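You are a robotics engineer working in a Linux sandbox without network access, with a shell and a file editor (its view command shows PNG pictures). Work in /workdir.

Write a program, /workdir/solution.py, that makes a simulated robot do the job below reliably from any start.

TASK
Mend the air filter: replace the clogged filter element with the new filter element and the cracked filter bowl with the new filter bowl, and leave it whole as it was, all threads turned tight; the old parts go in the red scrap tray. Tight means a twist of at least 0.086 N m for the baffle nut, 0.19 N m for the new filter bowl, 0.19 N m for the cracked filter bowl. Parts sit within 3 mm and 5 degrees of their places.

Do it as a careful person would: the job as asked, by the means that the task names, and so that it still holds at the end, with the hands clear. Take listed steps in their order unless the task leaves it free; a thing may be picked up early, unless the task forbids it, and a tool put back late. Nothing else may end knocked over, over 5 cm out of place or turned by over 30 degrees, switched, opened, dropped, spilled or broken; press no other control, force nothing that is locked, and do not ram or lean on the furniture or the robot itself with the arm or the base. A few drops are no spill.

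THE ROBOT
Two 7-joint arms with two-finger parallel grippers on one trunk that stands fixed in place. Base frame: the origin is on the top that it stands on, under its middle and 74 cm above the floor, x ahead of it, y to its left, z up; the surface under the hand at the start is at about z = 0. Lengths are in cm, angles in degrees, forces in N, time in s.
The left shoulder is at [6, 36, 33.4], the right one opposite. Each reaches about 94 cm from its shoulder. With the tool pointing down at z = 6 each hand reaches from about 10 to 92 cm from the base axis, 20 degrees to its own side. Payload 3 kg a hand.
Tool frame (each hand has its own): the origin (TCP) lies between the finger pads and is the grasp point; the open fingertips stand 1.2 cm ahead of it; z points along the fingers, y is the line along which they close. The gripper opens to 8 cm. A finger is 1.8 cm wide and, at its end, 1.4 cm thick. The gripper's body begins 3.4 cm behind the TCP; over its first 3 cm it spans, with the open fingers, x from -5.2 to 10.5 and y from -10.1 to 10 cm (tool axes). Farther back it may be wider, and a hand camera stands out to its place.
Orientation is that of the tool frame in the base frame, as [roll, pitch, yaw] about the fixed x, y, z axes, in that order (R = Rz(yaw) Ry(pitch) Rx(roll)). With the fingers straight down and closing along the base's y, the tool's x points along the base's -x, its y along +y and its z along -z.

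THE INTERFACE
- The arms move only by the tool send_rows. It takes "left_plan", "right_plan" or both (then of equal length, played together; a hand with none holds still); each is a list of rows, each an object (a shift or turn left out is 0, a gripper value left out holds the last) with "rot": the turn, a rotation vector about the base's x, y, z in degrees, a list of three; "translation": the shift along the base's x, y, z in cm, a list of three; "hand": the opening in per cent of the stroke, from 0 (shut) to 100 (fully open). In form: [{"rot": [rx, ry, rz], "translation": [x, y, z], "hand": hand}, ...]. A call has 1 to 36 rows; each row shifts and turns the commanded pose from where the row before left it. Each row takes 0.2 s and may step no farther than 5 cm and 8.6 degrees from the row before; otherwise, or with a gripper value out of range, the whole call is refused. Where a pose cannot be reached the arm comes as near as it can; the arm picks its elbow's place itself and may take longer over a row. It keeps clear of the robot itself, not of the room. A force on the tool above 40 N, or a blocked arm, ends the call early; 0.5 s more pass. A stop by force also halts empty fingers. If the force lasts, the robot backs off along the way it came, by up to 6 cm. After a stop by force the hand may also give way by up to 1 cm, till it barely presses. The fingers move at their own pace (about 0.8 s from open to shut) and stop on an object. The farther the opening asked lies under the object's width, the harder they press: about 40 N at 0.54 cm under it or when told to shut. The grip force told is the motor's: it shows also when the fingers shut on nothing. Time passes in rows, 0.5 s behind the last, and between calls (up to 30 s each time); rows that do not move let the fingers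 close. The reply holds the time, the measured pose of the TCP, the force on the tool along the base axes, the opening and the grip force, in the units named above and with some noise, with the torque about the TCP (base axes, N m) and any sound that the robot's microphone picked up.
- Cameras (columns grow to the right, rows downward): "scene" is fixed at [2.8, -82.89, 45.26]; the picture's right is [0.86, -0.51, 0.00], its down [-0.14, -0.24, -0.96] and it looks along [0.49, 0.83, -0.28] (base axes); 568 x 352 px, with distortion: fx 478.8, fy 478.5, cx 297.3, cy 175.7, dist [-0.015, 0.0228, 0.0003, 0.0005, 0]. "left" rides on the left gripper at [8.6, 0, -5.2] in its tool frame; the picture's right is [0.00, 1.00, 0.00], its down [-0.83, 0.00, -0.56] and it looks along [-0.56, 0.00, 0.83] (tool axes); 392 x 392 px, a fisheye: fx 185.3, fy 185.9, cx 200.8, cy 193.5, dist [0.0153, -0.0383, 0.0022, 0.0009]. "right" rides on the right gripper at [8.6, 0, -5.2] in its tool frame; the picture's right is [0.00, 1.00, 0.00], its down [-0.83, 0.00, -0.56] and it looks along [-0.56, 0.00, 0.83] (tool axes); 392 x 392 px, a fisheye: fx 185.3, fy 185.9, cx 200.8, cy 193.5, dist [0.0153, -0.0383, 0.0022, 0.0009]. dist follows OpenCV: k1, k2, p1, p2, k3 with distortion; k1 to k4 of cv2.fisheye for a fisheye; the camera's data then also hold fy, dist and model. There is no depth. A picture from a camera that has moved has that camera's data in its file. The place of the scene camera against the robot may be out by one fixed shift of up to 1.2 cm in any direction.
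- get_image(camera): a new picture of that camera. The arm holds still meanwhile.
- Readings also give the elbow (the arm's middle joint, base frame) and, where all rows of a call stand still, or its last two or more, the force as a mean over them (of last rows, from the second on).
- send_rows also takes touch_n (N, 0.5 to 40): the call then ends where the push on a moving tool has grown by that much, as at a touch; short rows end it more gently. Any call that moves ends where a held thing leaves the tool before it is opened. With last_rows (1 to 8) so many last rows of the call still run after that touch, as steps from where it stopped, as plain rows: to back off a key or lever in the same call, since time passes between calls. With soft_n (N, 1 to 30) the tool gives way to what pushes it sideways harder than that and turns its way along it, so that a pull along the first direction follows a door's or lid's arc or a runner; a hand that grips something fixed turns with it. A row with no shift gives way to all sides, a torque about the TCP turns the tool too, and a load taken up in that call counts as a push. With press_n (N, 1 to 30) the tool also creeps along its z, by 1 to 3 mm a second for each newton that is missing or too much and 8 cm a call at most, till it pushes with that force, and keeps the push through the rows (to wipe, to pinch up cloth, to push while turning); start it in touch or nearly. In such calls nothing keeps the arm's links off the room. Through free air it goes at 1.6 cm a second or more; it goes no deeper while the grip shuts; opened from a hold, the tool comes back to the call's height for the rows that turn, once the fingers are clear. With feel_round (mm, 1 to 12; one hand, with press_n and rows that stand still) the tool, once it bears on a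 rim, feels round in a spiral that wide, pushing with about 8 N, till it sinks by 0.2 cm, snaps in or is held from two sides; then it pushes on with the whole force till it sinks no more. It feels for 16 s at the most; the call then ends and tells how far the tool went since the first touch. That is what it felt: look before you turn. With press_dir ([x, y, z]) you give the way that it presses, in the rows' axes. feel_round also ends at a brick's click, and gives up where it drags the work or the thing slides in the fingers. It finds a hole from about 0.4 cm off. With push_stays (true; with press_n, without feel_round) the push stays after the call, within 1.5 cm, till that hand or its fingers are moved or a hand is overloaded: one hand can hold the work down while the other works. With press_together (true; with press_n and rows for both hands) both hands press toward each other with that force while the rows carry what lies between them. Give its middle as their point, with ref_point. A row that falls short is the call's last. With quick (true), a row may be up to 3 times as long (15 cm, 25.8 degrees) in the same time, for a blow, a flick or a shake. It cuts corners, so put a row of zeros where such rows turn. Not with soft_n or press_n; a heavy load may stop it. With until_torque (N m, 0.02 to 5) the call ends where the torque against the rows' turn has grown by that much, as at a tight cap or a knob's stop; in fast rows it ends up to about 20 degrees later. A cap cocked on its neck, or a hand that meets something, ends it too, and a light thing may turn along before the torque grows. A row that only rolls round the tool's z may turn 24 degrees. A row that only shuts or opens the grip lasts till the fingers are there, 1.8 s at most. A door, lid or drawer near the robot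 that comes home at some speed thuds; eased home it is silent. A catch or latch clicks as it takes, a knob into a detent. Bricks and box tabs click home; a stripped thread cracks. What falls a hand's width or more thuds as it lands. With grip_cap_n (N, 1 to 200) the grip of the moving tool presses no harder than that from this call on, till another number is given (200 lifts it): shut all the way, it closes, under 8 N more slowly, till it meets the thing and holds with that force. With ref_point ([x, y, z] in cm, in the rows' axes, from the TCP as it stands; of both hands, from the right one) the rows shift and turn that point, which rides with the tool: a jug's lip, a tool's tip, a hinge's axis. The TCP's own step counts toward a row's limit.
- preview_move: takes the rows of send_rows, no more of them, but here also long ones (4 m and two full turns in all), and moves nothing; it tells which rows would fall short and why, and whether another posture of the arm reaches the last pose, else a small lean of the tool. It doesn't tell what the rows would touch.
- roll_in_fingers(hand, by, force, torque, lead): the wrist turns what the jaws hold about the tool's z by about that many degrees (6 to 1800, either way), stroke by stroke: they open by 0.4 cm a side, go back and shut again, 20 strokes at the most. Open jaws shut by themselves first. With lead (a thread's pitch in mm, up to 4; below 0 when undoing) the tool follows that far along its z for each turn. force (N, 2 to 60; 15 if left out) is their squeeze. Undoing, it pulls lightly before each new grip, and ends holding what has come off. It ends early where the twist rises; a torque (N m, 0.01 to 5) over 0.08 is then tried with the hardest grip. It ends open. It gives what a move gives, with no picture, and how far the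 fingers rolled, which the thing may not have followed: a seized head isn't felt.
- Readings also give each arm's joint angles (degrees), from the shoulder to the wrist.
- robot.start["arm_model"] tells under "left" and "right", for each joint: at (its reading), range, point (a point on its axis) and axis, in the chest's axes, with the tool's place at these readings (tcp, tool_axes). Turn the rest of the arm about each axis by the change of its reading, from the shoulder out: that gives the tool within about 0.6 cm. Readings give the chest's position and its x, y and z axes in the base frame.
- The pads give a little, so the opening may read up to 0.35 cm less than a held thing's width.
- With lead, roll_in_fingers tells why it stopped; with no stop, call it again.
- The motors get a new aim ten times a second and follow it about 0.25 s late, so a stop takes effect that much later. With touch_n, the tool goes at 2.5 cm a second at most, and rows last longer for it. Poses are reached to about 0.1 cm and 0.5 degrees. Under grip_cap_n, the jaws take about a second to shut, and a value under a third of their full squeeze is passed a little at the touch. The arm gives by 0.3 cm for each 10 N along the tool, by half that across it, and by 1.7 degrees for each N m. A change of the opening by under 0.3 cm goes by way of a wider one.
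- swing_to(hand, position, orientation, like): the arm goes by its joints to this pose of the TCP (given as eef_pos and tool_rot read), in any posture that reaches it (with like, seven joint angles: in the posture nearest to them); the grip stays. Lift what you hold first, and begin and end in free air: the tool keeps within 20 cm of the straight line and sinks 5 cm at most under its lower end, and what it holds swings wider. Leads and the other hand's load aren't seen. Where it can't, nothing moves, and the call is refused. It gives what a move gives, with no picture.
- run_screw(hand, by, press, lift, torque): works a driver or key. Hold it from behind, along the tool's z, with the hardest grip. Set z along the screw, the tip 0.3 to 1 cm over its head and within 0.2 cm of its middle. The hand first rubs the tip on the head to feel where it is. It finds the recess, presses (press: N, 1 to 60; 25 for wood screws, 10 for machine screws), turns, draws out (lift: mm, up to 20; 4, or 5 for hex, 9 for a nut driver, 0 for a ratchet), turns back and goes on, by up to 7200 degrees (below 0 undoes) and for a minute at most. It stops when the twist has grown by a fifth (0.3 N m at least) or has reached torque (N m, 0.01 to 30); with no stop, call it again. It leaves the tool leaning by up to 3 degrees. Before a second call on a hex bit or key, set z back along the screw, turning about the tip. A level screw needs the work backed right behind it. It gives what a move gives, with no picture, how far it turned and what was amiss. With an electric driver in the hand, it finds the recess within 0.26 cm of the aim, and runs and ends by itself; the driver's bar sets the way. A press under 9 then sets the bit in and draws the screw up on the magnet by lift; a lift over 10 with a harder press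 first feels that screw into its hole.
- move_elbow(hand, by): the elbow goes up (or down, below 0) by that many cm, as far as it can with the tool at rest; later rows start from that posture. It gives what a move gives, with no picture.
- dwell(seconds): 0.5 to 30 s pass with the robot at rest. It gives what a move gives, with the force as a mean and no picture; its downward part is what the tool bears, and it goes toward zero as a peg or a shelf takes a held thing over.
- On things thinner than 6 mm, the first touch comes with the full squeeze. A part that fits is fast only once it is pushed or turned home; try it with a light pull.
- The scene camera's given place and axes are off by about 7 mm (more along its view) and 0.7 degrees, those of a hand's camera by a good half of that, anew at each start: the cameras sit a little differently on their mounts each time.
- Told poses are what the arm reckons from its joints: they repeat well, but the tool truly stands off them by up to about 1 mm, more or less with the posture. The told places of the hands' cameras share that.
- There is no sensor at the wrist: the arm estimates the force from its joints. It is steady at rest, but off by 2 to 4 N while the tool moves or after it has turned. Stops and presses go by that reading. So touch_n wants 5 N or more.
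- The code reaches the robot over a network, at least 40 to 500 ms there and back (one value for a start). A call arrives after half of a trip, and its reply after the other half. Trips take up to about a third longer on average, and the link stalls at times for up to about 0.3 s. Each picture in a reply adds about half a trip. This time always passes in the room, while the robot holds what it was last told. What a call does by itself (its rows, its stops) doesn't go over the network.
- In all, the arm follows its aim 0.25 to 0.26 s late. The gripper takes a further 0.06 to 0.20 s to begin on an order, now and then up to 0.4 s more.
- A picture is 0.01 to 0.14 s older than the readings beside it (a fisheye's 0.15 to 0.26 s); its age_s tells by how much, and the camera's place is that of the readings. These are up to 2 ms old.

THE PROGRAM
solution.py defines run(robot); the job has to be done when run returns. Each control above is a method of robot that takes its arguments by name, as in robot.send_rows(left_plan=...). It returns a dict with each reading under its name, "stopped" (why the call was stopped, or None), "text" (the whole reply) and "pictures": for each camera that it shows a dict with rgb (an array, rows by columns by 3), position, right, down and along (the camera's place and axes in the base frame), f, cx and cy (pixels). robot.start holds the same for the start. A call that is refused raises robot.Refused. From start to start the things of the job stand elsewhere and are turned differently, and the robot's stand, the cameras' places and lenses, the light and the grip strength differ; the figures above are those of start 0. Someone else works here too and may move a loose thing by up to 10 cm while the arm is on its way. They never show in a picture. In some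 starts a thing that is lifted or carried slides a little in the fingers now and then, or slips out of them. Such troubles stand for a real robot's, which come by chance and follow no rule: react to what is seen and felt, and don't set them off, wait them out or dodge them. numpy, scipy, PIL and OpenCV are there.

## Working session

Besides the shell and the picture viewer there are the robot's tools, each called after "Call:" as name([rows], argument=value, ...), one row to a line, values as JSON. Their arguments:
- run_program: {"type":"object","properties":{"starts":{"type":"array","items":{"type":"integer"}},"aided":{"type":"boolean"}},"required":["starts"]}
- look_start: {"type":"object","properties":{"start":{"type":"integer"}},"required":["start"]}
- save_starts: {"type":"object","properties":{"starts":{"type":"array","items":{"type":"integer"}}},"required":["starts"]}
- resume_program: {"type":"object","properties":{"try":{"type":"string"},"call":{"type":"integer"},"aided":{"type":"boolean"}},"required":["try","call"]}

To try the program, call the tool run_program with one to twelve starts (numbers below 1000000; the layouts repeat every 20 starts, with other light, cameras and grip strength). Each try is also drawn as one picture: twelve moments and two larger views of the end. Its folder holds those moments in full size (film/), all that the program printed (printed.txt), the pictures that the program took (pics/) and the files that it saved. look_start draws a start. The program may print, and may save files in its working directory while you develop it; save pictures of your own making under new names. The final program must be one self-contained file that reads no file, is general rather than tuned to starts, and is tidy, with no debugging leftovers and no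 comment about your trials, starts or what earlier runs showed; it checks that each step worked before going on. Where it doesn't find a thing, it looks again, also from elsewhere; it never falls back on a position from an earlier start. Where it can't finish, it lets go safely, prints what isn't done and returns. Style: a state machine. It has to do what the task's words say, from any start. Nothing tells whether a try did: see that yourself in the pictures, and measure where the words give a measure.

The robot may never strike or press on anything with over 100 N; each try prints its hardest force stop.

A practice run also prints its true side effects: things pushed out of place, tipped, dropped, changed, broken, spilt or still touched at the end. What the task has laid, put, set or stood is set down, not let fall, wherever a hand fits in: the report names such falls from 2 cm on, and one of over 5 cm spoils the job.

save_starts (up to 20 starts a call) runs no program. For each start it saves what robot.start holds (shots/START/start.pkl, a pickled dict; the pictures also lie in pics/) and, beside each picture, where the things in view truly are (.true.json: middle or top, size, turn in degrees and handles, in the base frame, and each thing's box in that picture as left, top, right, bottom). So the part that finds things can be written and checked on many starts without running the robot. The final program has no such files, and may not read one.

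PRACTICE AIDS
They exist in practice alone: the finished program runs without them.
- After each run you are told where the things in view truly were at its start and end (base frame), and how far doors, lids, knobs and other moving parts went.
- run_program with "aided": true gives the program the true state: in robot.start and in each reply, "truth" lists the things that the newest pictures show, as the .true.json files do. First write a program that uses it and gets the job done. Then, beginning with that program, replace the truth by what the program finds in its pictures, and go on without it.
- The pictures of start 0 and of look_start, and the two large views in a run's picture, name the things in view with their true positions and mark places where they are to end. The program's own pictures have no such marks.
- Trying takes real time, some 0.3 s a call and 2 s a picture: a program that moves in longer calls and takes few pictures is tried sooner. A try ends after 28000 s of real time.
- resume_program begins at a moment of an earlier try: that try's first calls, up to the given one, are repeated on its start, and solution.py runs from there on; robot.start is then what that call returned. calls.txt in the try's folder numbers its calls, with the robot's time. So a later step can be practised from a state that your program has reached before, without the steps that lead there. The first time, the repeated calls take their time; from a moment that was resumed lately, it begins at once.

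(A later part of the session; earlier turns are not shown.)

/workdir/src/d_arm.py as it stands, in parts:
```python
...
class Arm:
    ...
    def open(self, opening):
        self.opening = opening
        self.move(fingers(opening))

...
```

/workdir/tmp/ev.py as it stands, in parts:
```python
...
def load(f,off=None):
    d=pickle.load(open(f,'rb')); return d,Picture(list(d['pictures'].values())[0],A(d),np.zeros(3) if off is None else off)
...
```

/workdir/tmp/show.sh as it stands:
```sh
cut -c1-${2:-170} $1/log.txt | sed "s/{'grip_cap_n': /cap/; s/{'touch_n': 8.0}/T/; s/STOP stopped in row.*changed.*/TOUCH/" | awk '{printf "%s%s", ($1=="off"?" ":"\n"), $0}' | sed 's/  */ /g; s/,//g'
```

Call:
run_program(starts=[176,160,161,162,165,167,168,169,171,172,175,178], aided=true)

```text
start 176: the program ran to its end; ended at 628 s after 241 calls; force stops 1, the hardest at 41 N; side effects: none; picture: runs/025_start176/film.png
truly, at the start (base frame, cm): new filter element middle [15.9, -3.4, 1.6], turned 117.0 degrees; new filter bowl middle [24.1, 4.2, 4.3], turned 30.0 degrees; cracked filter bowl middle [12.0, 6.0, 13.3], turned -90.0 degrees; red scrap tray top [7.7, -17.3, 0.4], turned 91.0 degrees; leaflet middle [40.8, 7.4, 13.3], turned -84.0 degrees
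truly, at the end (base frame, cm): new filter element middle [12.0, 6.0, 12.0], turned 115.0 degrees; baffle nut middle [12.0, 6.0, 14.4], turned 84.0 degrees; new filter bowl middle [12.0, 6.0, 13.3], turned -103.0 degrees; clogged filter element middle [8.4, -19.1, 2.0], turned -60.0 degrees; cracked filter bowl middle [11.0, -14.8, 4.7], turned -28.0 degrees; red scrap tray top [7.7, -17.3, 0.4], turned 91.0 degrees; leaflet middle [40.8, 7.4, 13.3], turned -84.0 degrees; red scrap tray middle [7.7, -17.3, 1.3], turned 91.0 degrees
  21   44.5 r n2 [12.06, 6.02, 14.52] yaw -0 tilt -0 F [0.0, 6.0, -13.3] Tz 0.15 w 4.43 17.6 {'grip_cap_n': 22} STOP stopped in row 1 (right hand): the force on the tool passed its limit at 41 N (the readings are from after the stop); the commanded pose is now the measured one 
^cb ^bn ^ceL ^cbL ^neL(-15) ^ne h-0.24 ^bn h-0.06 ^nb h-0.04 The filter is mended.

start 160: the program ran to its end; ended at 560 s after 209 calls; force stops 0; side effects: none; picture: runs/025_start160/film.png
truly, at the start (base frame, cm): new filter element middle [50.5, 12.0, 1.6], turned 72.0 degrees; new filter bowl middle [23.9, -2.9, 4.3], turned 43.0 degrees; cracked filter bowl middle [32.0, 16.0, 13.3], turned -90.0 degrees; red scrap tray top [32.0, -15.0, 0.4], turned -90.0 degrees; leaflet middle [65.7, 12.3, 13.3], turned -88.0 degrees; red scrap tray middle [32.0, -15.0, 1.3], turned -90.0 degrees
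truly, at the end (base frame, cm): new filter element middle [32.0, 16.0, 12.0], turned 147.0 degrees; baffle nut middle [32.0, 16.0, 14.4], turned -11.0 degrees; new filter bowl middle [32.0, 16.0, 13.3], turned -134.0 degrees; clogged filter element middle [31.8, -13.1, 2.0], turned -90.0 degrees; cracked filter bowl middle [34.7, -18.5, 4.7], turned 0.0 degrees; red scrap tray top [32.0, -15.0, 0.4], turned -90.0 degrees; red scrap tray middle [32.0, -15.0, 1.3], turned -90.0 degrees
^cb ^bn ^ce ^cb ^ne h-0.08 ^bn h-0.04 ^nb h0.02 The filter is mended.

start 161: the program ran to its end; ended at 570 s after 207 calls; force stops 0; side effects: none; picture: runs/025_start161/film.png
truly, at the start (base frame, cm): new filter element middle [27.2, 5.0, 1.6], turned 61.0 degrees; new filter bowl middle [36.5, 12.4, 4.3], turned -98.0 degrees; cracked filter bowl middle [27.0, 21.0, 13.3], turned -90.0 degrees; red scrap tray top [27.0, -10.0, 0.4], turned -90.0 degrees; leaflet middle [54.0, 30.8, 13.3], turned -80.0 degrees
truly, at the end (base frame, cm): new filter element middle [27.0, 21.0, 12.0], turned 151.0 degrees; baffle nut middle [27.0, 21.0, 14.4], turned 174.0 degrees; new filter bowl middle [27.0, 21.0, 13.3], turned 159.0 degrees; clogged filter element middle [27.0, -7.7, 2.0], turned -90.0 degrees; cracked filter bowl middle [29.6, -11.8, 4.7], turned 2.0 degrees; red scrap tray top [27.0, -10.0, 0.4], turned -90.0 degrees; red scrap tray middle [27.0, -10.0, 1.3], turned -90.0 degrees
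^cb ^bn ^ce ^cb ^ne h0.11 ^bn h0.02 ^nb h0.02 The filter is mended.

start 162: the program ran to its end; ended at 501 s after 207 calls; force stops 0; side effects: none; picture: runs/025_start162/film.png
truly, at the start (base frame, cm): new filter element middle [26.3, 0.2, 1.6], turned 36.0 degrees; new filter bowl middle [17.1, -0.6, 4.3], turned -5.0 degrees; cracked filter bowl middle [32.0, 11.0, 13.3], turned -90.0 degrees; red scrap tray top [32.0, -20.0, 0.4], turned -90.0 degrees; leaflet middle [53.6, 13.9, 13.3], turned -75.0 degrees; red scrap tray middle [32.0, -20.0, 1.3], turned -90.0 degrees
truly, at the end (base frame, cm): new filter element middle [32.0, 11.0, 12.0], turned 81.0 degrees; baffle nut middle [32.0, 11.0, 14.4], turned -19.0 degrees; new filter bowl middle [32.0, 11.0, 13.3], turned -93.0 degrees; clogged filter element middle [32.2, -18.5, 2.0], turned -90.0 degrees; cracked filter bowl middle [34.7, -23.8, 4.7], turned 1.0 degrees; red scrap tray top [32.0, -20.0, 0.4], turned -90.0 degrees; leaflet middle [53.6, 13.9, 13.3], turned -75.0 degrees; red scrap tray middle [32.0, -20.0, 1.3], turned -90.0 degrees
^cb ^bn ^ce ^cb ^ne h-0.01 ^bn h-0.06 ^nb h-0.01 The filter is mended.

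start 165: the program ran to its end; ended at 531 s after 215 calls; force stops 0; side effects: none; picture: runs/025_start165/film.png
truly, at the start (base frame, cm): new filter element middle [47.5, -17.5, 1.6], turned -129.0 degrees; new filter bowl middle [9.8, -2.9, 4.3], turned 68.0 degrees; cracked filter bowl middle [32.0, 6.0, 13.3], turned -90.0 degrees; red scrap tray top [32.0, -25.0, 0.4], turned -90.0 degrees; leaflet middle [50.3, 13.9, 13.3], turned -102.0 degrees; red scrap tray middle [32.0, -25.0, 1.3], turned -90.0 degrees
truly, at the end (base frame, cm): new filter element middle [32.0, 6.0, 12.0], turned -128.0 degrees; baffle nut middle [32.0, 6.0, 14.4], turned -7.0 degrees; new filter bowl middle [32.0, 6.0, 13.3], turned -154.0 degrees; clogged filter element middle [35.9, -21.8, 2.0], turned -180.0 degrees; cracked filter bowl middle [32.2, -26.7, 4.7], turned -59.0 degrees; red scrap tray top [32.0, -25.0, 0.4], turned -90.0 degrees; leaflet middle [50.3, 13.9, 13.3], turned -102.0 degrees; red scrap tray middle [32.0, -25.0, 1.3], turned -90.0 degrees
^cb ^bn ^ce ^cb(-15) ^ne h-0.08 ^bn h-0.07 ^nb h-0.11 The filter is mended.

start 167: the program ran to its end; ended at 558 s after 206 calls; force stops 0; side effects: none; picture: runs/025_start167/film.png
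truly, at the start (base frame, cm): new filter element middle [23.9, 24.4, 1.6], turned 175.0 degrees; new filter bowl middle [30.6, 3.4, 4.3], turned -52.0 degrees; cracked filter bowl middle [32.0, 16.0, 13.3], turned -90.0 degrees; red scrap tray top [32.0, -15.0, 0.4], turned -90.0 degrees; leaflet middle [63.3, 7.6, 13.3], turned -91.0 degrees
truly, at the end (base frame, cm): new filter element middle [32.0, 16.0, 12.0], turned 175.0 degrees; baffle nut middle [32.0, 16.0, 14.4], turned -25.0 degrees; new filter bowl middle [32.0, 16.0, 13.3], turned -140.0 degrees; clogged filter element middle [31.8, -13.1, 2.0], turned -90.0 degrees; cracked filter bowl middle [34.7, -18.6, 4.7], turned 1.0 degrees; red scrap tray top [32.0, -15.0, 0.4], turned -90.0 degrees; red scrap tray middle [32.0, -15.0, 1.3], turned -90.0 degrees
^cb ^bn ^ce ^cb ^ne h0.00 ^bn h0.00 ^nb h0.01 The filter is mended.

start 168: the program ran to its end; ended at 652 s after 221 calls; force stops 0; side effects: none; picture: runs/025_start168/film.png
truly, at the start (base frame, cm): new filter element middle [9.3, 1.1, 1.6], turned 29.0 degrees; new filter bowl middle [32.4, -0.2, 4.3], turned 167.0 degrees; cracked filter bowl middle [17.0, 16.0, 13.3], turned -90.0 degrees; red scrap tray top [17.0, -15.0, 0.4], turned -90.0 degrees; leaflet middle [47.4, 24.0, 13.3], turned -92.0 degrees
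truly, at the end (base frame, cm): new filter element middle [17.0, 16.0, 12.0], turned 29.0 degrees; baffle nut middle [17.0, 16.0, 14.4], turned 178.0 degrees; new filter bowl middle [17.0, 16.0, 13.3], turned -176.0 degrees; clogged filter element middle [18.2, -10.9, 2.0], turned -90.0 degrees; cracked filter bowl middle [18.1, -17.6, 4.7], turned 0.0 degrees; red scrap tray top [17.0, -15.0, 0.4], turned -90.0 degrees; red scrap tray middle [17.0, -15.0, 1.3], turned -90.0 degrees; leaflet middle [47.4, 24.0, 13.3], turned -92.0 degrees
^cb ^bn ^ce(-15) #OFF p012 cracked filter bowl [-0.42  0.49  0.  ]
^cbL #SLID p014 cracked filter bowl [-0.43  0.01  0.01] 0
#OFF p015 cracked filter bowl [-0.34  0.85  0.  ]
^ne h-0.06 ^bn h-0.04 ^nb h-0.01 The filter is mended.

start 169: the program ran to its end; ended at 509 s after 209 calls; force stops 0; side effects: none; picture: runs/025_start169/film.png
truly, at the start (base frame, cm): new filter element middle [11.6, 11.7, 1.6], turned -61.0 degrees; new filter bowl middle [34.8, 8.8, 4.3], turned -110.0 degrees; cracked filter bowl middle [22.0, 16.0, 13.3], turned -90.0 degrees; red scrap tray top [30.3, -9.7, 0.4], turned -16.0 degrees; leaflet middle [52.4, 13.7, 13.3], turned -87.0 degrees; red scrap tray middle [30.3, -9.7, 1.3], turned -16.0 degrees
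truly, at the end (base frame, cm): new filter element middle [22.0, 16.0, 12.0], turned 14.0 degrees; baffle nut middle [22.0, 16.0, 14.4], turned -9.0 degrees; new filter bowl middle [22.0, 16.0, 13.3], turned 42.0 degrees; clogged filter element middle [29.9, -11.0, 2.0], turned -90.0 degrees; cracked filter bowl middle [34.5, -8.2, 4.7], turned 0.0 degrees; red scrap tray top [30.3, -9.7, 0.4], turned -16.0 degrees; red scrap tray middle [30.3, -9.7, 1.3], turned -16.0 degrees; leaflet middle [52.4, 13.7, 13.3], turned -87.0 degrees
^cb ^bn ^ce ^cb ^ne h-0.20 ^bn h-0.17 ^nb h0.02 The filter is mended.

start 171: the program ran to its end; ended at 567 s after 238 calls; force stops 0; side effects: none; picture: runs/025_start171/film.png
truly, at the start (base frame, cm): new filter element middle [31.5, 7.6, 1.6], turned -15.0 degrees; new filter bowl middle [12.5, 10.0, 4.3], turned -5.0 degrees; cracked filter bowl middle [22.0, 6.0, 13.3], turned -90.0 degrees; red scrap tray top [22.0, -25.0, 0.4], turned -90.0 degrees; leaflet middle [49.7, -2.9, 13.3], turned -97.0 degrees
truly, at the end (base frame, cm): baffle nut middle [22.0, 6.0, 14.4], turned -179.0 degrees; new filter bowl middle [22.0, 6.0, 13.3], turned -18.0 degrees; clogged filter element middle [21.5, -23.2, 2.0], turned -90.0 degrees; cracked filter bowl middle [24.3, -27.2, 4.7], turned -13.0 degrees; red scrap tray top [22.0, -25.0, 0.4], turned -90.0 degrees; leaflet middle [49.7, -2.9, 13.3], turned -97.0 degrees; red scrap tray middle [22.0, -25.0, 1.3], turned -90.0 degrees
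^cb ^bn ^ceL ^cbL ^ne(15) ^ne h0.09 ^bn h0.04 ^nb h0.02 The filter is mended.

start 172: the program ran to its end; ended at 606 s after 229 calls; force stops 0; side effects: none; picture: runs/025_start172/film.png
truly, at the start (base frame, cm): new filter element middle [22.4, 19.5, 1.6], turned 171.0 degrees; new filter bowl middle [33.9, 33.3, 4.3], turned -178.0 degrees; cracked filter bowl middle [32.0, 21.0, 13.3], turned -90.0 degrees; red scrap tray top [32.0, -10.0, 0.4], turned -90.0 degrees; leaflet middle [58.1, 31.0, 13.3], turned -111.0 degrees; red scrap tray middle [32.0, -10.0, 1.3], turned -90.0 degrees
truly, at the end (base frame, cm): new filter element middle [32.0, 21.0, 12.0], turned -114.0 degrees; baffle nut middle [32.0, 21.0, 14.4], turned -8.0 degrees; new filter bowl middle [32.0, 21.0, 13.3], turned -40.0 degrees; clogged filter element middle [31.5, -7.6, 2.0], turned -90.0 degrees; cracked filter bowl middle [34.4, -13.8, 4.7], turned 1.0 degrees; red scrap tray top [32.0, -10.0, 0.4], turned -90.0 degrees; red scrap tray middle [32.0, -10.0, 1.3], turned -90.0 degrees
^cb ^bn ^ce ^cb ^ne(15) ^ne h-0.10 ^bn h0.08 ^nb h0.01 The filter is mended.

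start 175: the program ran to its end; ended at 599 s after 328 calls; force stops 0; side effects: none; picture: runs/025_start175/film.png
truly, at the start (base frame, cm): new filter element middle [37.0, 2.8, 1.6], turned 5.0 degrees; new filter bowl middle [37.7, -4.5, 4.3], turned -104.0 degrees; cracked filter bowl middle [27.0, 6.0, 13.3], turned -90.0 degrees; red scrap tray top [32.2, -19.7, 0.4], turned 103.0 degrees; leaflet middle [58.1, 18.1, 13.3], turned -81.0 degrees
truly, at the end (base frame, cm): new filter element middle [53.2, -18.4, 1.3], turned 0.0 degrees; baffle nut middle [50.0, -32.0, 0.8], turned 4.0 degrees; new filter bowl middle [37.7, -4.5, 4.3], turned -104.0 degrees; clogged filter element middle [33.8, -19.3, 2.0], turned -150.0 degrees; cracked filter bowl middle [35.8, -22.8, 4.7], turned -14.0 degrees; red scrap tray top [32.2, -19.7, 0.4], turned 103.0 degrees; red scrap tray middle [32.2, -19.7, 1.3], turned 103.0 degrees; leaflet middle [58.1, 18.1, 13.3], turned -81.0 degrees
^cb ^bn ^ce ^cb ^ne(-45) ^ne  146  286.5 r n11 [52.02, -19.87, 17.03] yaw 180 tilt 0 F [0.8, -0.4, -0.4] Tz -0.12 w 0.0 7.2  STOP stopped in row 3 (right hand): the held thing left the tool; the commanded pose is now the measured one 
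Trouble: the new filter element has left the fingers
^ne Trouble: the new filter element does not go onto the filter
#SLID p025 new filter element [ 0.05 -0.04  0.29] 91
#SLID p026 new filter element [ 0.   -0.02  0.24] 91
Trouble: the fingers missed the new filter element
search #OFF p032 new filter element [0.1  0.15 0.5 ]
Trouble: the fingers missed the new filter element
search #OFF p036 new filter element [0.12 0.09 0.5 ]
Trouble: the fingers missed the new filter element
search #OFF p040 new filter element [ 0.07 -0.17  0.5 ]
Trouble: the fingers missed the new filter element
search #OFF p044 new filter element [0.06 0.12 0.5 ]
Trouble: the fingers missed the new filter element
search Trouble: the fingers missed the new filter element
search Trouble: the fingers missed the new filter element
search Trouble: the fingers missed the new filter element
search Trouble: the fingers missed the new filter element
search Trouble: the fingers missed the new filter element
give_up Not done: seat (new filter element)
Not done: start thread (baffle nut)
Not done: tighten (baffle nut)
Not done: start thread (new filter bowl)
Not done: tighten (new filter bowl)
Not done: inspect (new filter bowl)

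start 178: the program ran to its end; ended at 579 s after 221 calls; force stops 0; side effects: none; picture: runs/025_start178/film.png
truly, at the start (base frame, cm): new filter element middle [26.4, -4.1, 1.6], turned 177.0 degrees; new filter bowl middle [9.0, 4.6, 4.3], turned 130.0 degrees; cracked filter bowl middle [22.0, 11.0, 13.3], turned -90.0 degrees; red scrap tray top [22.0, -20.0, 0.4], turned -90.0 degrees; leaflet middle [47.9, 22.6, 13.3], turned -93.0 degrees
truly, at the end (base frame, cm): new filter element middle [22.0, 11.0, 12.0], turned 176.0 degrees; baffle nut middle [22.0, 11.0, 14.4], turned 171.0 degrees; new filter bowl middle [22.0, 11.0, 13.3], turned -33.0 degrees; clogged filter element middle [23.7, -16.2, 2.0], turned -105.0 degrees; cracked filter bowl middle [20.6, -21.5, 4.7], turned 0.0 degrees; red scrap tray top [22.0, -20.0, 0.4], turned -90.0 degrees; red scrap tray middle [22.0, -20.0, 1.3], turned -90.0 degrees; leaflet middle [47.9, 22.6, 13.3], turned -93.0 degrees
^cb ^bn ^ce(-15) ^cbL #SLID p014 cracked filter bowl [ 0.43 -0.04 -0.06] 0
#OFF p015 cracked filter bowl [ 0.14 -0.48  0.  ]
^ne h-0.11 ^bn h-0.07 ^nb h-0.06 The filter is mended.
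```

```bash
cd /workdir && sh tmp/show.sh runs/025_start176 200 | sed -n 1,45p; echo; sh tmp/show.sh runs/025_start175 200 | awk '/^ ?13[0-9] /{f=1} f' | head -75
```

```text
== survey cracked filter bowl cpu 1
 1 5.4 l n20 [30.04 41.95 75.06] yaw 0 tilt 0 F [-1.0 1.3 -2.5] Tz 0.11 w 7.99 0.1 
 2 7.2 l n0 [30.01 42.03 75.08] yaw 0 tilt 0 F [-0.1 -0.7 -0.3] Tz 0.01 w 7.99 0.1 
 3 10.8 r n14 [26.97 -0.03 38.01] yaw -0 tilt 0 F [1.7 1.6 1.2] Tz 0.04 w 7.99 0.0 
 5 12.2 r n2 [27.0 -0.01 35.96] yaw -0 tilt 0 F [2.2 1.9 2.2] Tz 0.09 w 7.99 0.1 
 6 PIC p001 survey [12.0 6.0 13.3] tilt 0 z [9.0 17.6]
 -> survey False 
 8 16.5 r n6 [32.02 16.06 34.03] yaw -0 tilt -0 F [0.9 0.7 2.6] Tz 0.01 w 7.99 0.0 
 9 PIC p002 survey [12.0 6.0 13.3] tilt 0 z [9.0 17.6]
 -> survey False 
 11 23.3 r n22 [24.07 7.96 34.05] yaw 165 tilt -0 F [-4.1 6.4 -1.2] Tz 0.06 w 7.99 0.1 
 12 PIC p003 survey [12.0 6.0 13.3] tilt 0 z [9.0 17.6]
 -> survey True 
== feel_axis cracked filter bowl cpu 5
 14 27.9 r n8 [11.48 5.41 22.22] yaw -180 tilt 0 F [-3.1 7.1 -1.3] Tz 0.03 w 7.99 0.1 
 15 PIC p004 find_filter [12.0 6.0 13.3] tilt 0 z [9.0 17.6]
 16 31.4 r n12 [12.64 6.55 22.1] yaw 90 tilt 0 F [-0.4 6.1 0.9] Tz -0.03 w 7.99 0.1 
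 17 35.2 r n15 [12.61 6.56 14.76] yaw 90 tilt 0 F [-3.2 0.2 -2.6] Tz 0.26 w 7.99 0.0 T 
 18 36.7 r n3 [12.62 6.55 14.76] yaw 90 tilt 0 F [-3.1 0.4 -2.8] Tz 0.23 w 6.98 0.0 
 19 39.4 r n2 [12.07 6.56 14.76] yaw 90 tilt 0 F [-19.9 -0.3 -1.0] Tz 0.03 w 4.43 18.5 cap22} 
 20 42.2 r n6 [12.03 6.54 14.74] yaw -1 tilt -0 F [1.7 -6.0 0.9] Tz 0.04 w 7.02 0.0 
 21 44.5 r n2 [12.06 6.02 14.52] yaw -0 tilt -0 F [0.0 6.0 -13.3] Tz 0.15 w 4.43 17.6 cap22} STOP stopped in row 1 (right hand): the force on the tool passed its limit at 41 N (the 
 22 47.6 r n6 [11.99 5.79 14.92] yaw 91 tilt 0 F [-3.4 0.8 -2.3] Tz -0.03 w 6.01 0.0 
 23 49.9 r n2 [12.07 5.78 14.92] yaw 90 tilt 0 F [0.0 -3.9 1.3] Tz 0.19 w 4.43 17.3 cap22} 
 24 52.4 r n6 [12.03 5.79 14.96] yaw -0 tilt 0 F [1.9 -4.1 1.8] Tz -0.01 w 6.01 0.1 
 25 54.9 r n2 [12.0 6.02 15.03] yaw 0 tilt 0 F [0.6 -1.7 3.8] Tz 0.0 w 4.43 17.7 cap22} 
 26 56.1 r n1 [12.02 5.87 14.93] yaw 0 tilt 0 F [1.9 -3.8 1.2] Tz 0.02 w 7.02 0.0 
 27 PIC p005 feel_axis [12.0 6.0 13.3] tilt 0 z [9.0 17.6]
 28 57.7 r n2 [11.99 5.86 22.35] yaw 0 tilt 0 F [2.8 -4.5 -0.8] Tz -0.18 w 7.02 0.0 
 29 PIC p006 feel_axis [12.0 6.0 13.3] tilt 0 z [9.0 17.6]
 -> calibrate None [0.51 0.4 0.32]
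== unscrew cracked filter bowl cpu 5
 30 59.6 r n1 [12.0 5.86 22.34] yaw 0 tilt 0 F [2.9 -4.8 -0.3] Tz -0.11 w 5.62 0.1 
 32 61.1 r n2 [12.0 5.86 22.35] yaw 0 tilt 0 F [3.0 -5.1 -0.4] Tz -0.13 w 5.62 0.0 
 33 64.6 r n14 [12.03 5.84 15.6] yaw 0 tilt 0 F [-1.3 0.3 0.1] Tz 0.24 w 5.62 0.0 T 
 34 66.6 r n6 [12.02 5.83 14.8] yaw 0 tilt 0 F [-0.6 -0.2 -0.3] Tz -0.06 w 5.62 0.1 T 
 35 70.0 r n12 [12.01 6.02 14.95] yaw -180 tilt 0 F [-7.7 9.0 0.1] Tz 0.01 w 4.39 30.2 cap36} 
 36 75.7 r n19 [12.01 6.01 15.07] yaw -180 tilt 0 F [-7.4 7.0 3.6] Tz -0.11 w 4.39 30.4 cap30} 
 37 81.6 r n19 [12.07 5.99 15.17] yaw -180 tilt 0 F [-4.9 7.2 -3.4] Tz -0.05 w 4.39 30.2 cap30} 
 38 87.6 r n19 [12.04 5.98 15.2] yaw -180 tilt 0 F [-4.6 11.3 -3.5] Tz -0.04 w 4.39 30.2 cap30} 
 39 89.0 r n2 [12.03 5.98 15.2] yaw -180 tilt 0 F [-2.9 13.6 -16.0] Tz 0.01 w 4.39 30.2 
 40 95.0 r n19 [12.09 5.98 15.35] yaw -180 tilt 0 F [-7.2 8.7 -1.7] Tz -0.28 w 4.39 30.4 cap30} 
 41 96.1 r n2 [12.07 5.95 15.77] yaw -180 tilt 0 F [-6.2 7.6 -2.5] Tz -0.16 w 4.39 29.7 
 42 97.5 r n3 [12.04 5.94 16.83] yaw -180 tilt 0 F [-4.7 7.0 -2.3] Tz -0.04 w 4.39 30.2 

 130 266.4 r n1 [52.04 -19.98 2.44] yaw 90 tilt -45 F [-1.2 -1.0 0.9] Tz 0.11 w 5.04 0.1 
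 131 267.5 r n3 [52.04 -19.95 11.51] yaw 90 tilt -45 F [2.1 1.1 1.5] Tz -0.24 w 5.04 0.0 
 132 PIC p019 look [52.0 -20.1 1.6] tilt 0 z [0.0 3.2]
 -> look False [0.07 0.06 0. ] 
== seat new filter element cpu 18
== fetch new filter element cpu 18
 134 270.4 r n7 [52.11 -20.02 11.55] yaw 90 tilt 0 F [0.8 0.6 3.4] Tz -0.07 w 5.25 0.0 
 135 PIC p020 look [52.0 -20.1 1.6] tilt 0 z [0.0 3.2]
 -> look False [0.1 0.2 0. ] 
 136 272.0 r n1 [52.07 -19.93 11.54] yaw 90 tilt 0 F [1.2 0.3 2.4] Tz -0.07 w 5.25 0.0 
 137 276.4 r n19 [52.05 -19.9 2.36] yaw 90 tilt 0 F [0.6 0.4 -1.2] Tz 0.07 w 5.25 0.1 T 
 138 PIC p021 is_between_fingers [52.0 -20.1 1.6] tilt 0 z [0.0 3.2]
 -> is_between_fingers True [0.1 0.2 0. ] 
 139 278.7 r n2 [52.04 -19.9 2.35] yaw 90 tilt 0 F [0.3 0.4 -1.2] Tz 0.02 w 2.55 14.8 cap15} 
 141 280.7 r n5 [52.06 -19.93 2.38] yaw -179 tilt -0 F [-0.3 -0.6 0.0] Tz -0.17 w 5.15 0.1 
 142 282.9 r n2 [52.08 -19.93 2.4] yaw 180 tilt -0 F [1.5 -1.5 -0.2] Tz -0.19 w 2.55 14.5 cap15} 
 143 284.0 r n3 [52.08 -19.89 3.39] yaw 180 tilt -0 F [1.6 -1.1 -0.1] Tz -0.3 w 2.55 15.0 
 144 285.2 r n3 [52.06 -19.91 11.5] yaw 180 tilt -0 F [0.4 -1.7 0.3] Tz -0.2 w 2.57 0.0 
== seat new filter element cpu 19
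 146 286.5 r n11 [52.02 -19.87 17.03] yaw 180 tilt 0 F [0.8 -0.4 -0.4] Tz -0.12 w 0.0 7.2 STOP stopped in row 3 (right hand): the held thing left the tool; the commanded pose is now the measured
Trouble: the new filter element has left the fingers
== recover new filter element cpu 19
 147 287.7 r n1 [52.03 -19.85 17.03] yaw 180 tilt 0 F [1.4 -0.2 0.3] Tz -0.22 w 3.8 0.0 
 148 288.4 r n1 [52.03 -19.85 17.02] yaw 180 tilt 0 F [1.4 0.0 0.4] Tz -0.21 w 3.8 0.0 
 149 PIC p022 look [42.6 -15.5 1.3] tilt 90 z [-0.3 2.9]
 -> look False [ 0.06 -0.15 0.3 ] 
== seat new filter element cpu 20
== fetch new filter element cpu 20
 151 295.3 r n27 [42.69 -15.65 11.51] yaw 0 tilt -0 F [-3.2 -0.6 -2.7] Tz 0.62 w 5.2 0.1 
 152 PIC p023 look [42.6 -15.5 1.3] tilt 90 z [-0.3 2.9]
 -> look False [-0.04 0.17 0.3 ] 
 153 296.7 r n1 [42.53 -15.3 11.51] yaw 0 tilt -0 F [-3.1 -0.7 -2.6] Tz 0.57 w 5.2 0.0 
 154 301.1 r n19 [42.58 -15.36 2.41] yaw 0 tilt -0 F [0.4 1.9 2.2] Tz 0.05 w 5.2 0.0 T 
 155 PIC p024 is_between_fingers [42.6 -15.5 1.3] tilt 90 z [-0.3 2.9]
 -> is_between_fingers True [-0.04 0.17 0.3 ] 
 156 303.4 r n2 [42.58 -15.37 2.41] yaw 0 tilt -0 F [0.5 1.5 1.7] Tz -0.01 w 2.5 14.8 cap15} 
 157 304.5 r n3 [42.59 -15.35 3.4] yaw 0 tilt -0 F [0.2 1.7 0.6] Tz -0.23 w 2.5 14.4 
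 158 305.7 r n3 [42.55 -15.34 11.52] yaw 0 tilt -0 F [1.2 1.8 0.3] Tz -0.11 w 2.5 14.9 
== seat new filter element cpu 20
 160 309.6 r n14 [27.07 6.0 19.08] yaw 90 tilt -0 F [2.8 2.1 -1.1] Tz -0.6 w 2.5 14.4 
 161 310.4 r n1 [27.07 5.96 18.65] yaw 90 tilt -0 F [3.5 1.3 0.4] Tz -0.52 w 2.5 14.2 
 162 312.0 r n10 [27.02 6.0 16.99] yaw 90 tilt -0 F [-0.4 -0.5 1.9] Tz 0.01 w 2.5 14.2 T TOUCH
Trouble: the new filter element does not go onto the filter
== recover new filter element cpu 20
 163 313.1 r n3 [26.96 5.97 23.0] yaw 90 tilt -0 F [0.9 -2.0 2.7] Tz -0.02 w 2.5 13.8 
#SLID p025 new filter element [ 0.05 -0.04 0.29] 91
 164 PIC p025 look [27.0 5.9 21.9] tilt 91 z [20.3 23.6] INHAND [ 0.05 -0.04 0.29]
 -> look False 
== set_aside new filter element cpu 21
 166 317.5 r n14 [51.97 -17.98 6.35] yaw 90 tilt -0 F [-0.1 -0.2 1.7] Tz 0.03 w 2.5 14.0 
#SLID p026 new filter element [ 0. -0.02 0.24] 91
 167 PIC p026 look [52.0 -18.0 5.3] tilt 91 z [3.7 6.9] INHAND [ 0. -0.02 0.24]
 -> look False 
 168 320.1 r n6 [52.02 -18.0 3.65] yaw 90 tilt -0 F [-0.7 -2.1 0.2] Tz -0.13 w 2.5 14.4 T 
 169 322.5 r n9 [51.99 -17.97 2.38] yaw 90 tilt -0 F [-0.1 0.5 2.5] Tz 0.11 w 2.5 14.2 T 
 170 323.6 r n1 [51.99 -17.98 2.27] yaw 90 tilt -0 F [0.0 1.3 -0.5] Tz 0.09 w 4.99 0.0 
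 171 324.8 r n3 [51.97 -18.01 11.49] yaw 90 tilt -0 F [0.5 2.0 -0.8] Tz 0.1 w 4.99 0.0 
 172 PIC p027 look [52.2 -18.1 1.3] tilt 90 z [-0.4 3.1]
 -> look False [ 0.06 -0.29 0.4 ] 
== seat new filter element cpu 23
== fetch new filter element cpu 23
 174 327.2 r n2 [52.27 -18.37 11.49] yaw 90 tilt -0 F [-1.0 1.8 0.5] Tz 0.17 w 5.19 0.0 
 175 PIC p028 look [52.2 -18.1 1.3] tilt 90 z [-0.4 3.1]
 -> look False [0.06 0.05 0.4 ] 
 176 328.6 r n1 [52.23 -18.02 11.48] yaw 90 tilt -0 F [-0.5 1.8 -0.5] Tz 0.16 w 5.19 0.0 
 177 333.0 r n19 [52.27 -18.08 2.42] yaw 90 tilt -0 F [1.3 0.3 2.1] Tz 0.05 w 5.19 0.1 T 
 178 PIC p029 is_between_fingers [52.2 -18.1 1.3] tilt 90 z [-0.4 3.1]
 -> is_between_fingers True [0.06 0.05 0.4 ] 
 179 335.4 r n2 [52.27 -18.08 2.42] yaw 90 tilt -0 F [1.3 0.5 2.7] Tz 0.03 w 2.5 14.1 cap15} 
 181 337.4 r n5 [52.22 -18.05 2.44] yaw -180 tilt -0 F [1.1 -0.8 2.5] Tz -0.32 w 5.2 0.1 
 182 339.3 r n2 [52.24 -18.07 2.44] yaw -180 tilt -0 F [0.7 -0.6 2.4] Tz -0.34 w 3.19 13.8 cap15} 
Trouble: the fingers missed the new filter element
== recover new filter element cpu 23
 183 340.8 r n1 [52.24 -18.07 2.43] yaw -180 tilt -0 F [1.0 -0.7 2.4] Tz -0.35 w 4.38 0.1 
 184 342.5 r n6 [52.2 -18.08 13.03] yaw -180 tilt -0 F [2.5 -2.2 0.0] Tz -0.39 w 4.38 0.1 
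```

View /workdir/runs/025_start175/film.png

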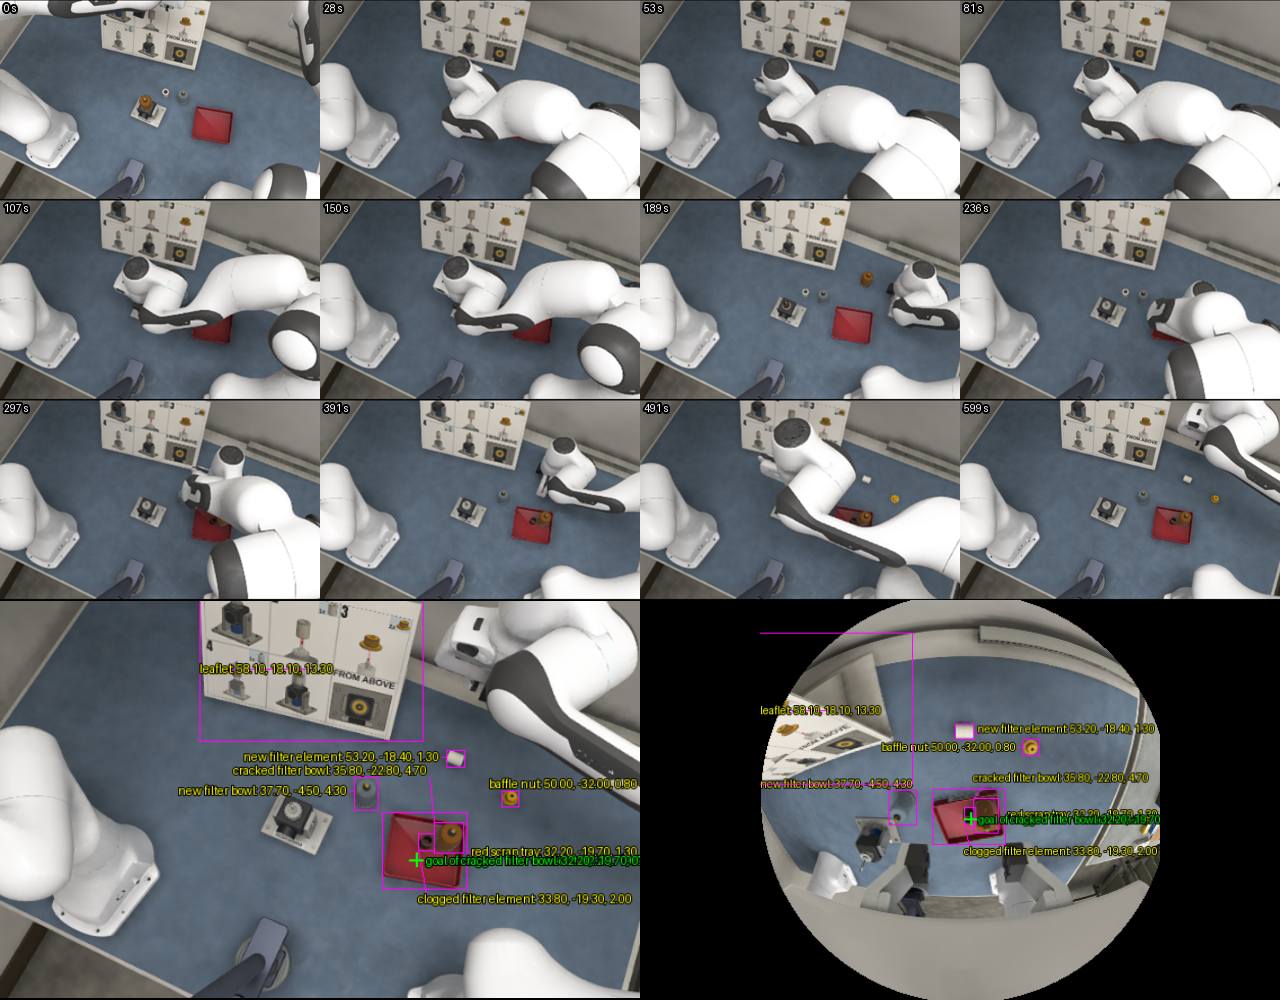

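```bash
cd /workdir && cat > tmp/pk.py <<'EOF'
import sys, pickle, numpy as np, cv2
out, scale, cols = sys.argv[1], float(sys.argv[2]), int(sys.argv[3])
ims=[]
for f in sys.argv[4:]:
    d=pickle.load(open(f,'rb')); im=np.ascontiguousarray(list(d['pictures'].values())[0]['rgb'][...,::-1])
    im=cv2.resize(im,None,fx=scale,fy=scale,interpolation=cv2.INTER_CUBIC)
    cv2.putText(im,f.split('start')[-1],(3,12),0,0.45,(0,255,255),1); ims.append(im)
while len(ims)%cols: ims.append(ims[0]*0)
cv2.imwrite(out,np.vstack([np.hstack(ims[i:i+cols]) for i in range(0,len(ims),cols)]))
EOF
python3 tmp/pk.py tmp/a.png 1.2 3 runs/025_start175/p0{21,22,23,24,25,29}.pkl
```

```text
(no output)
```

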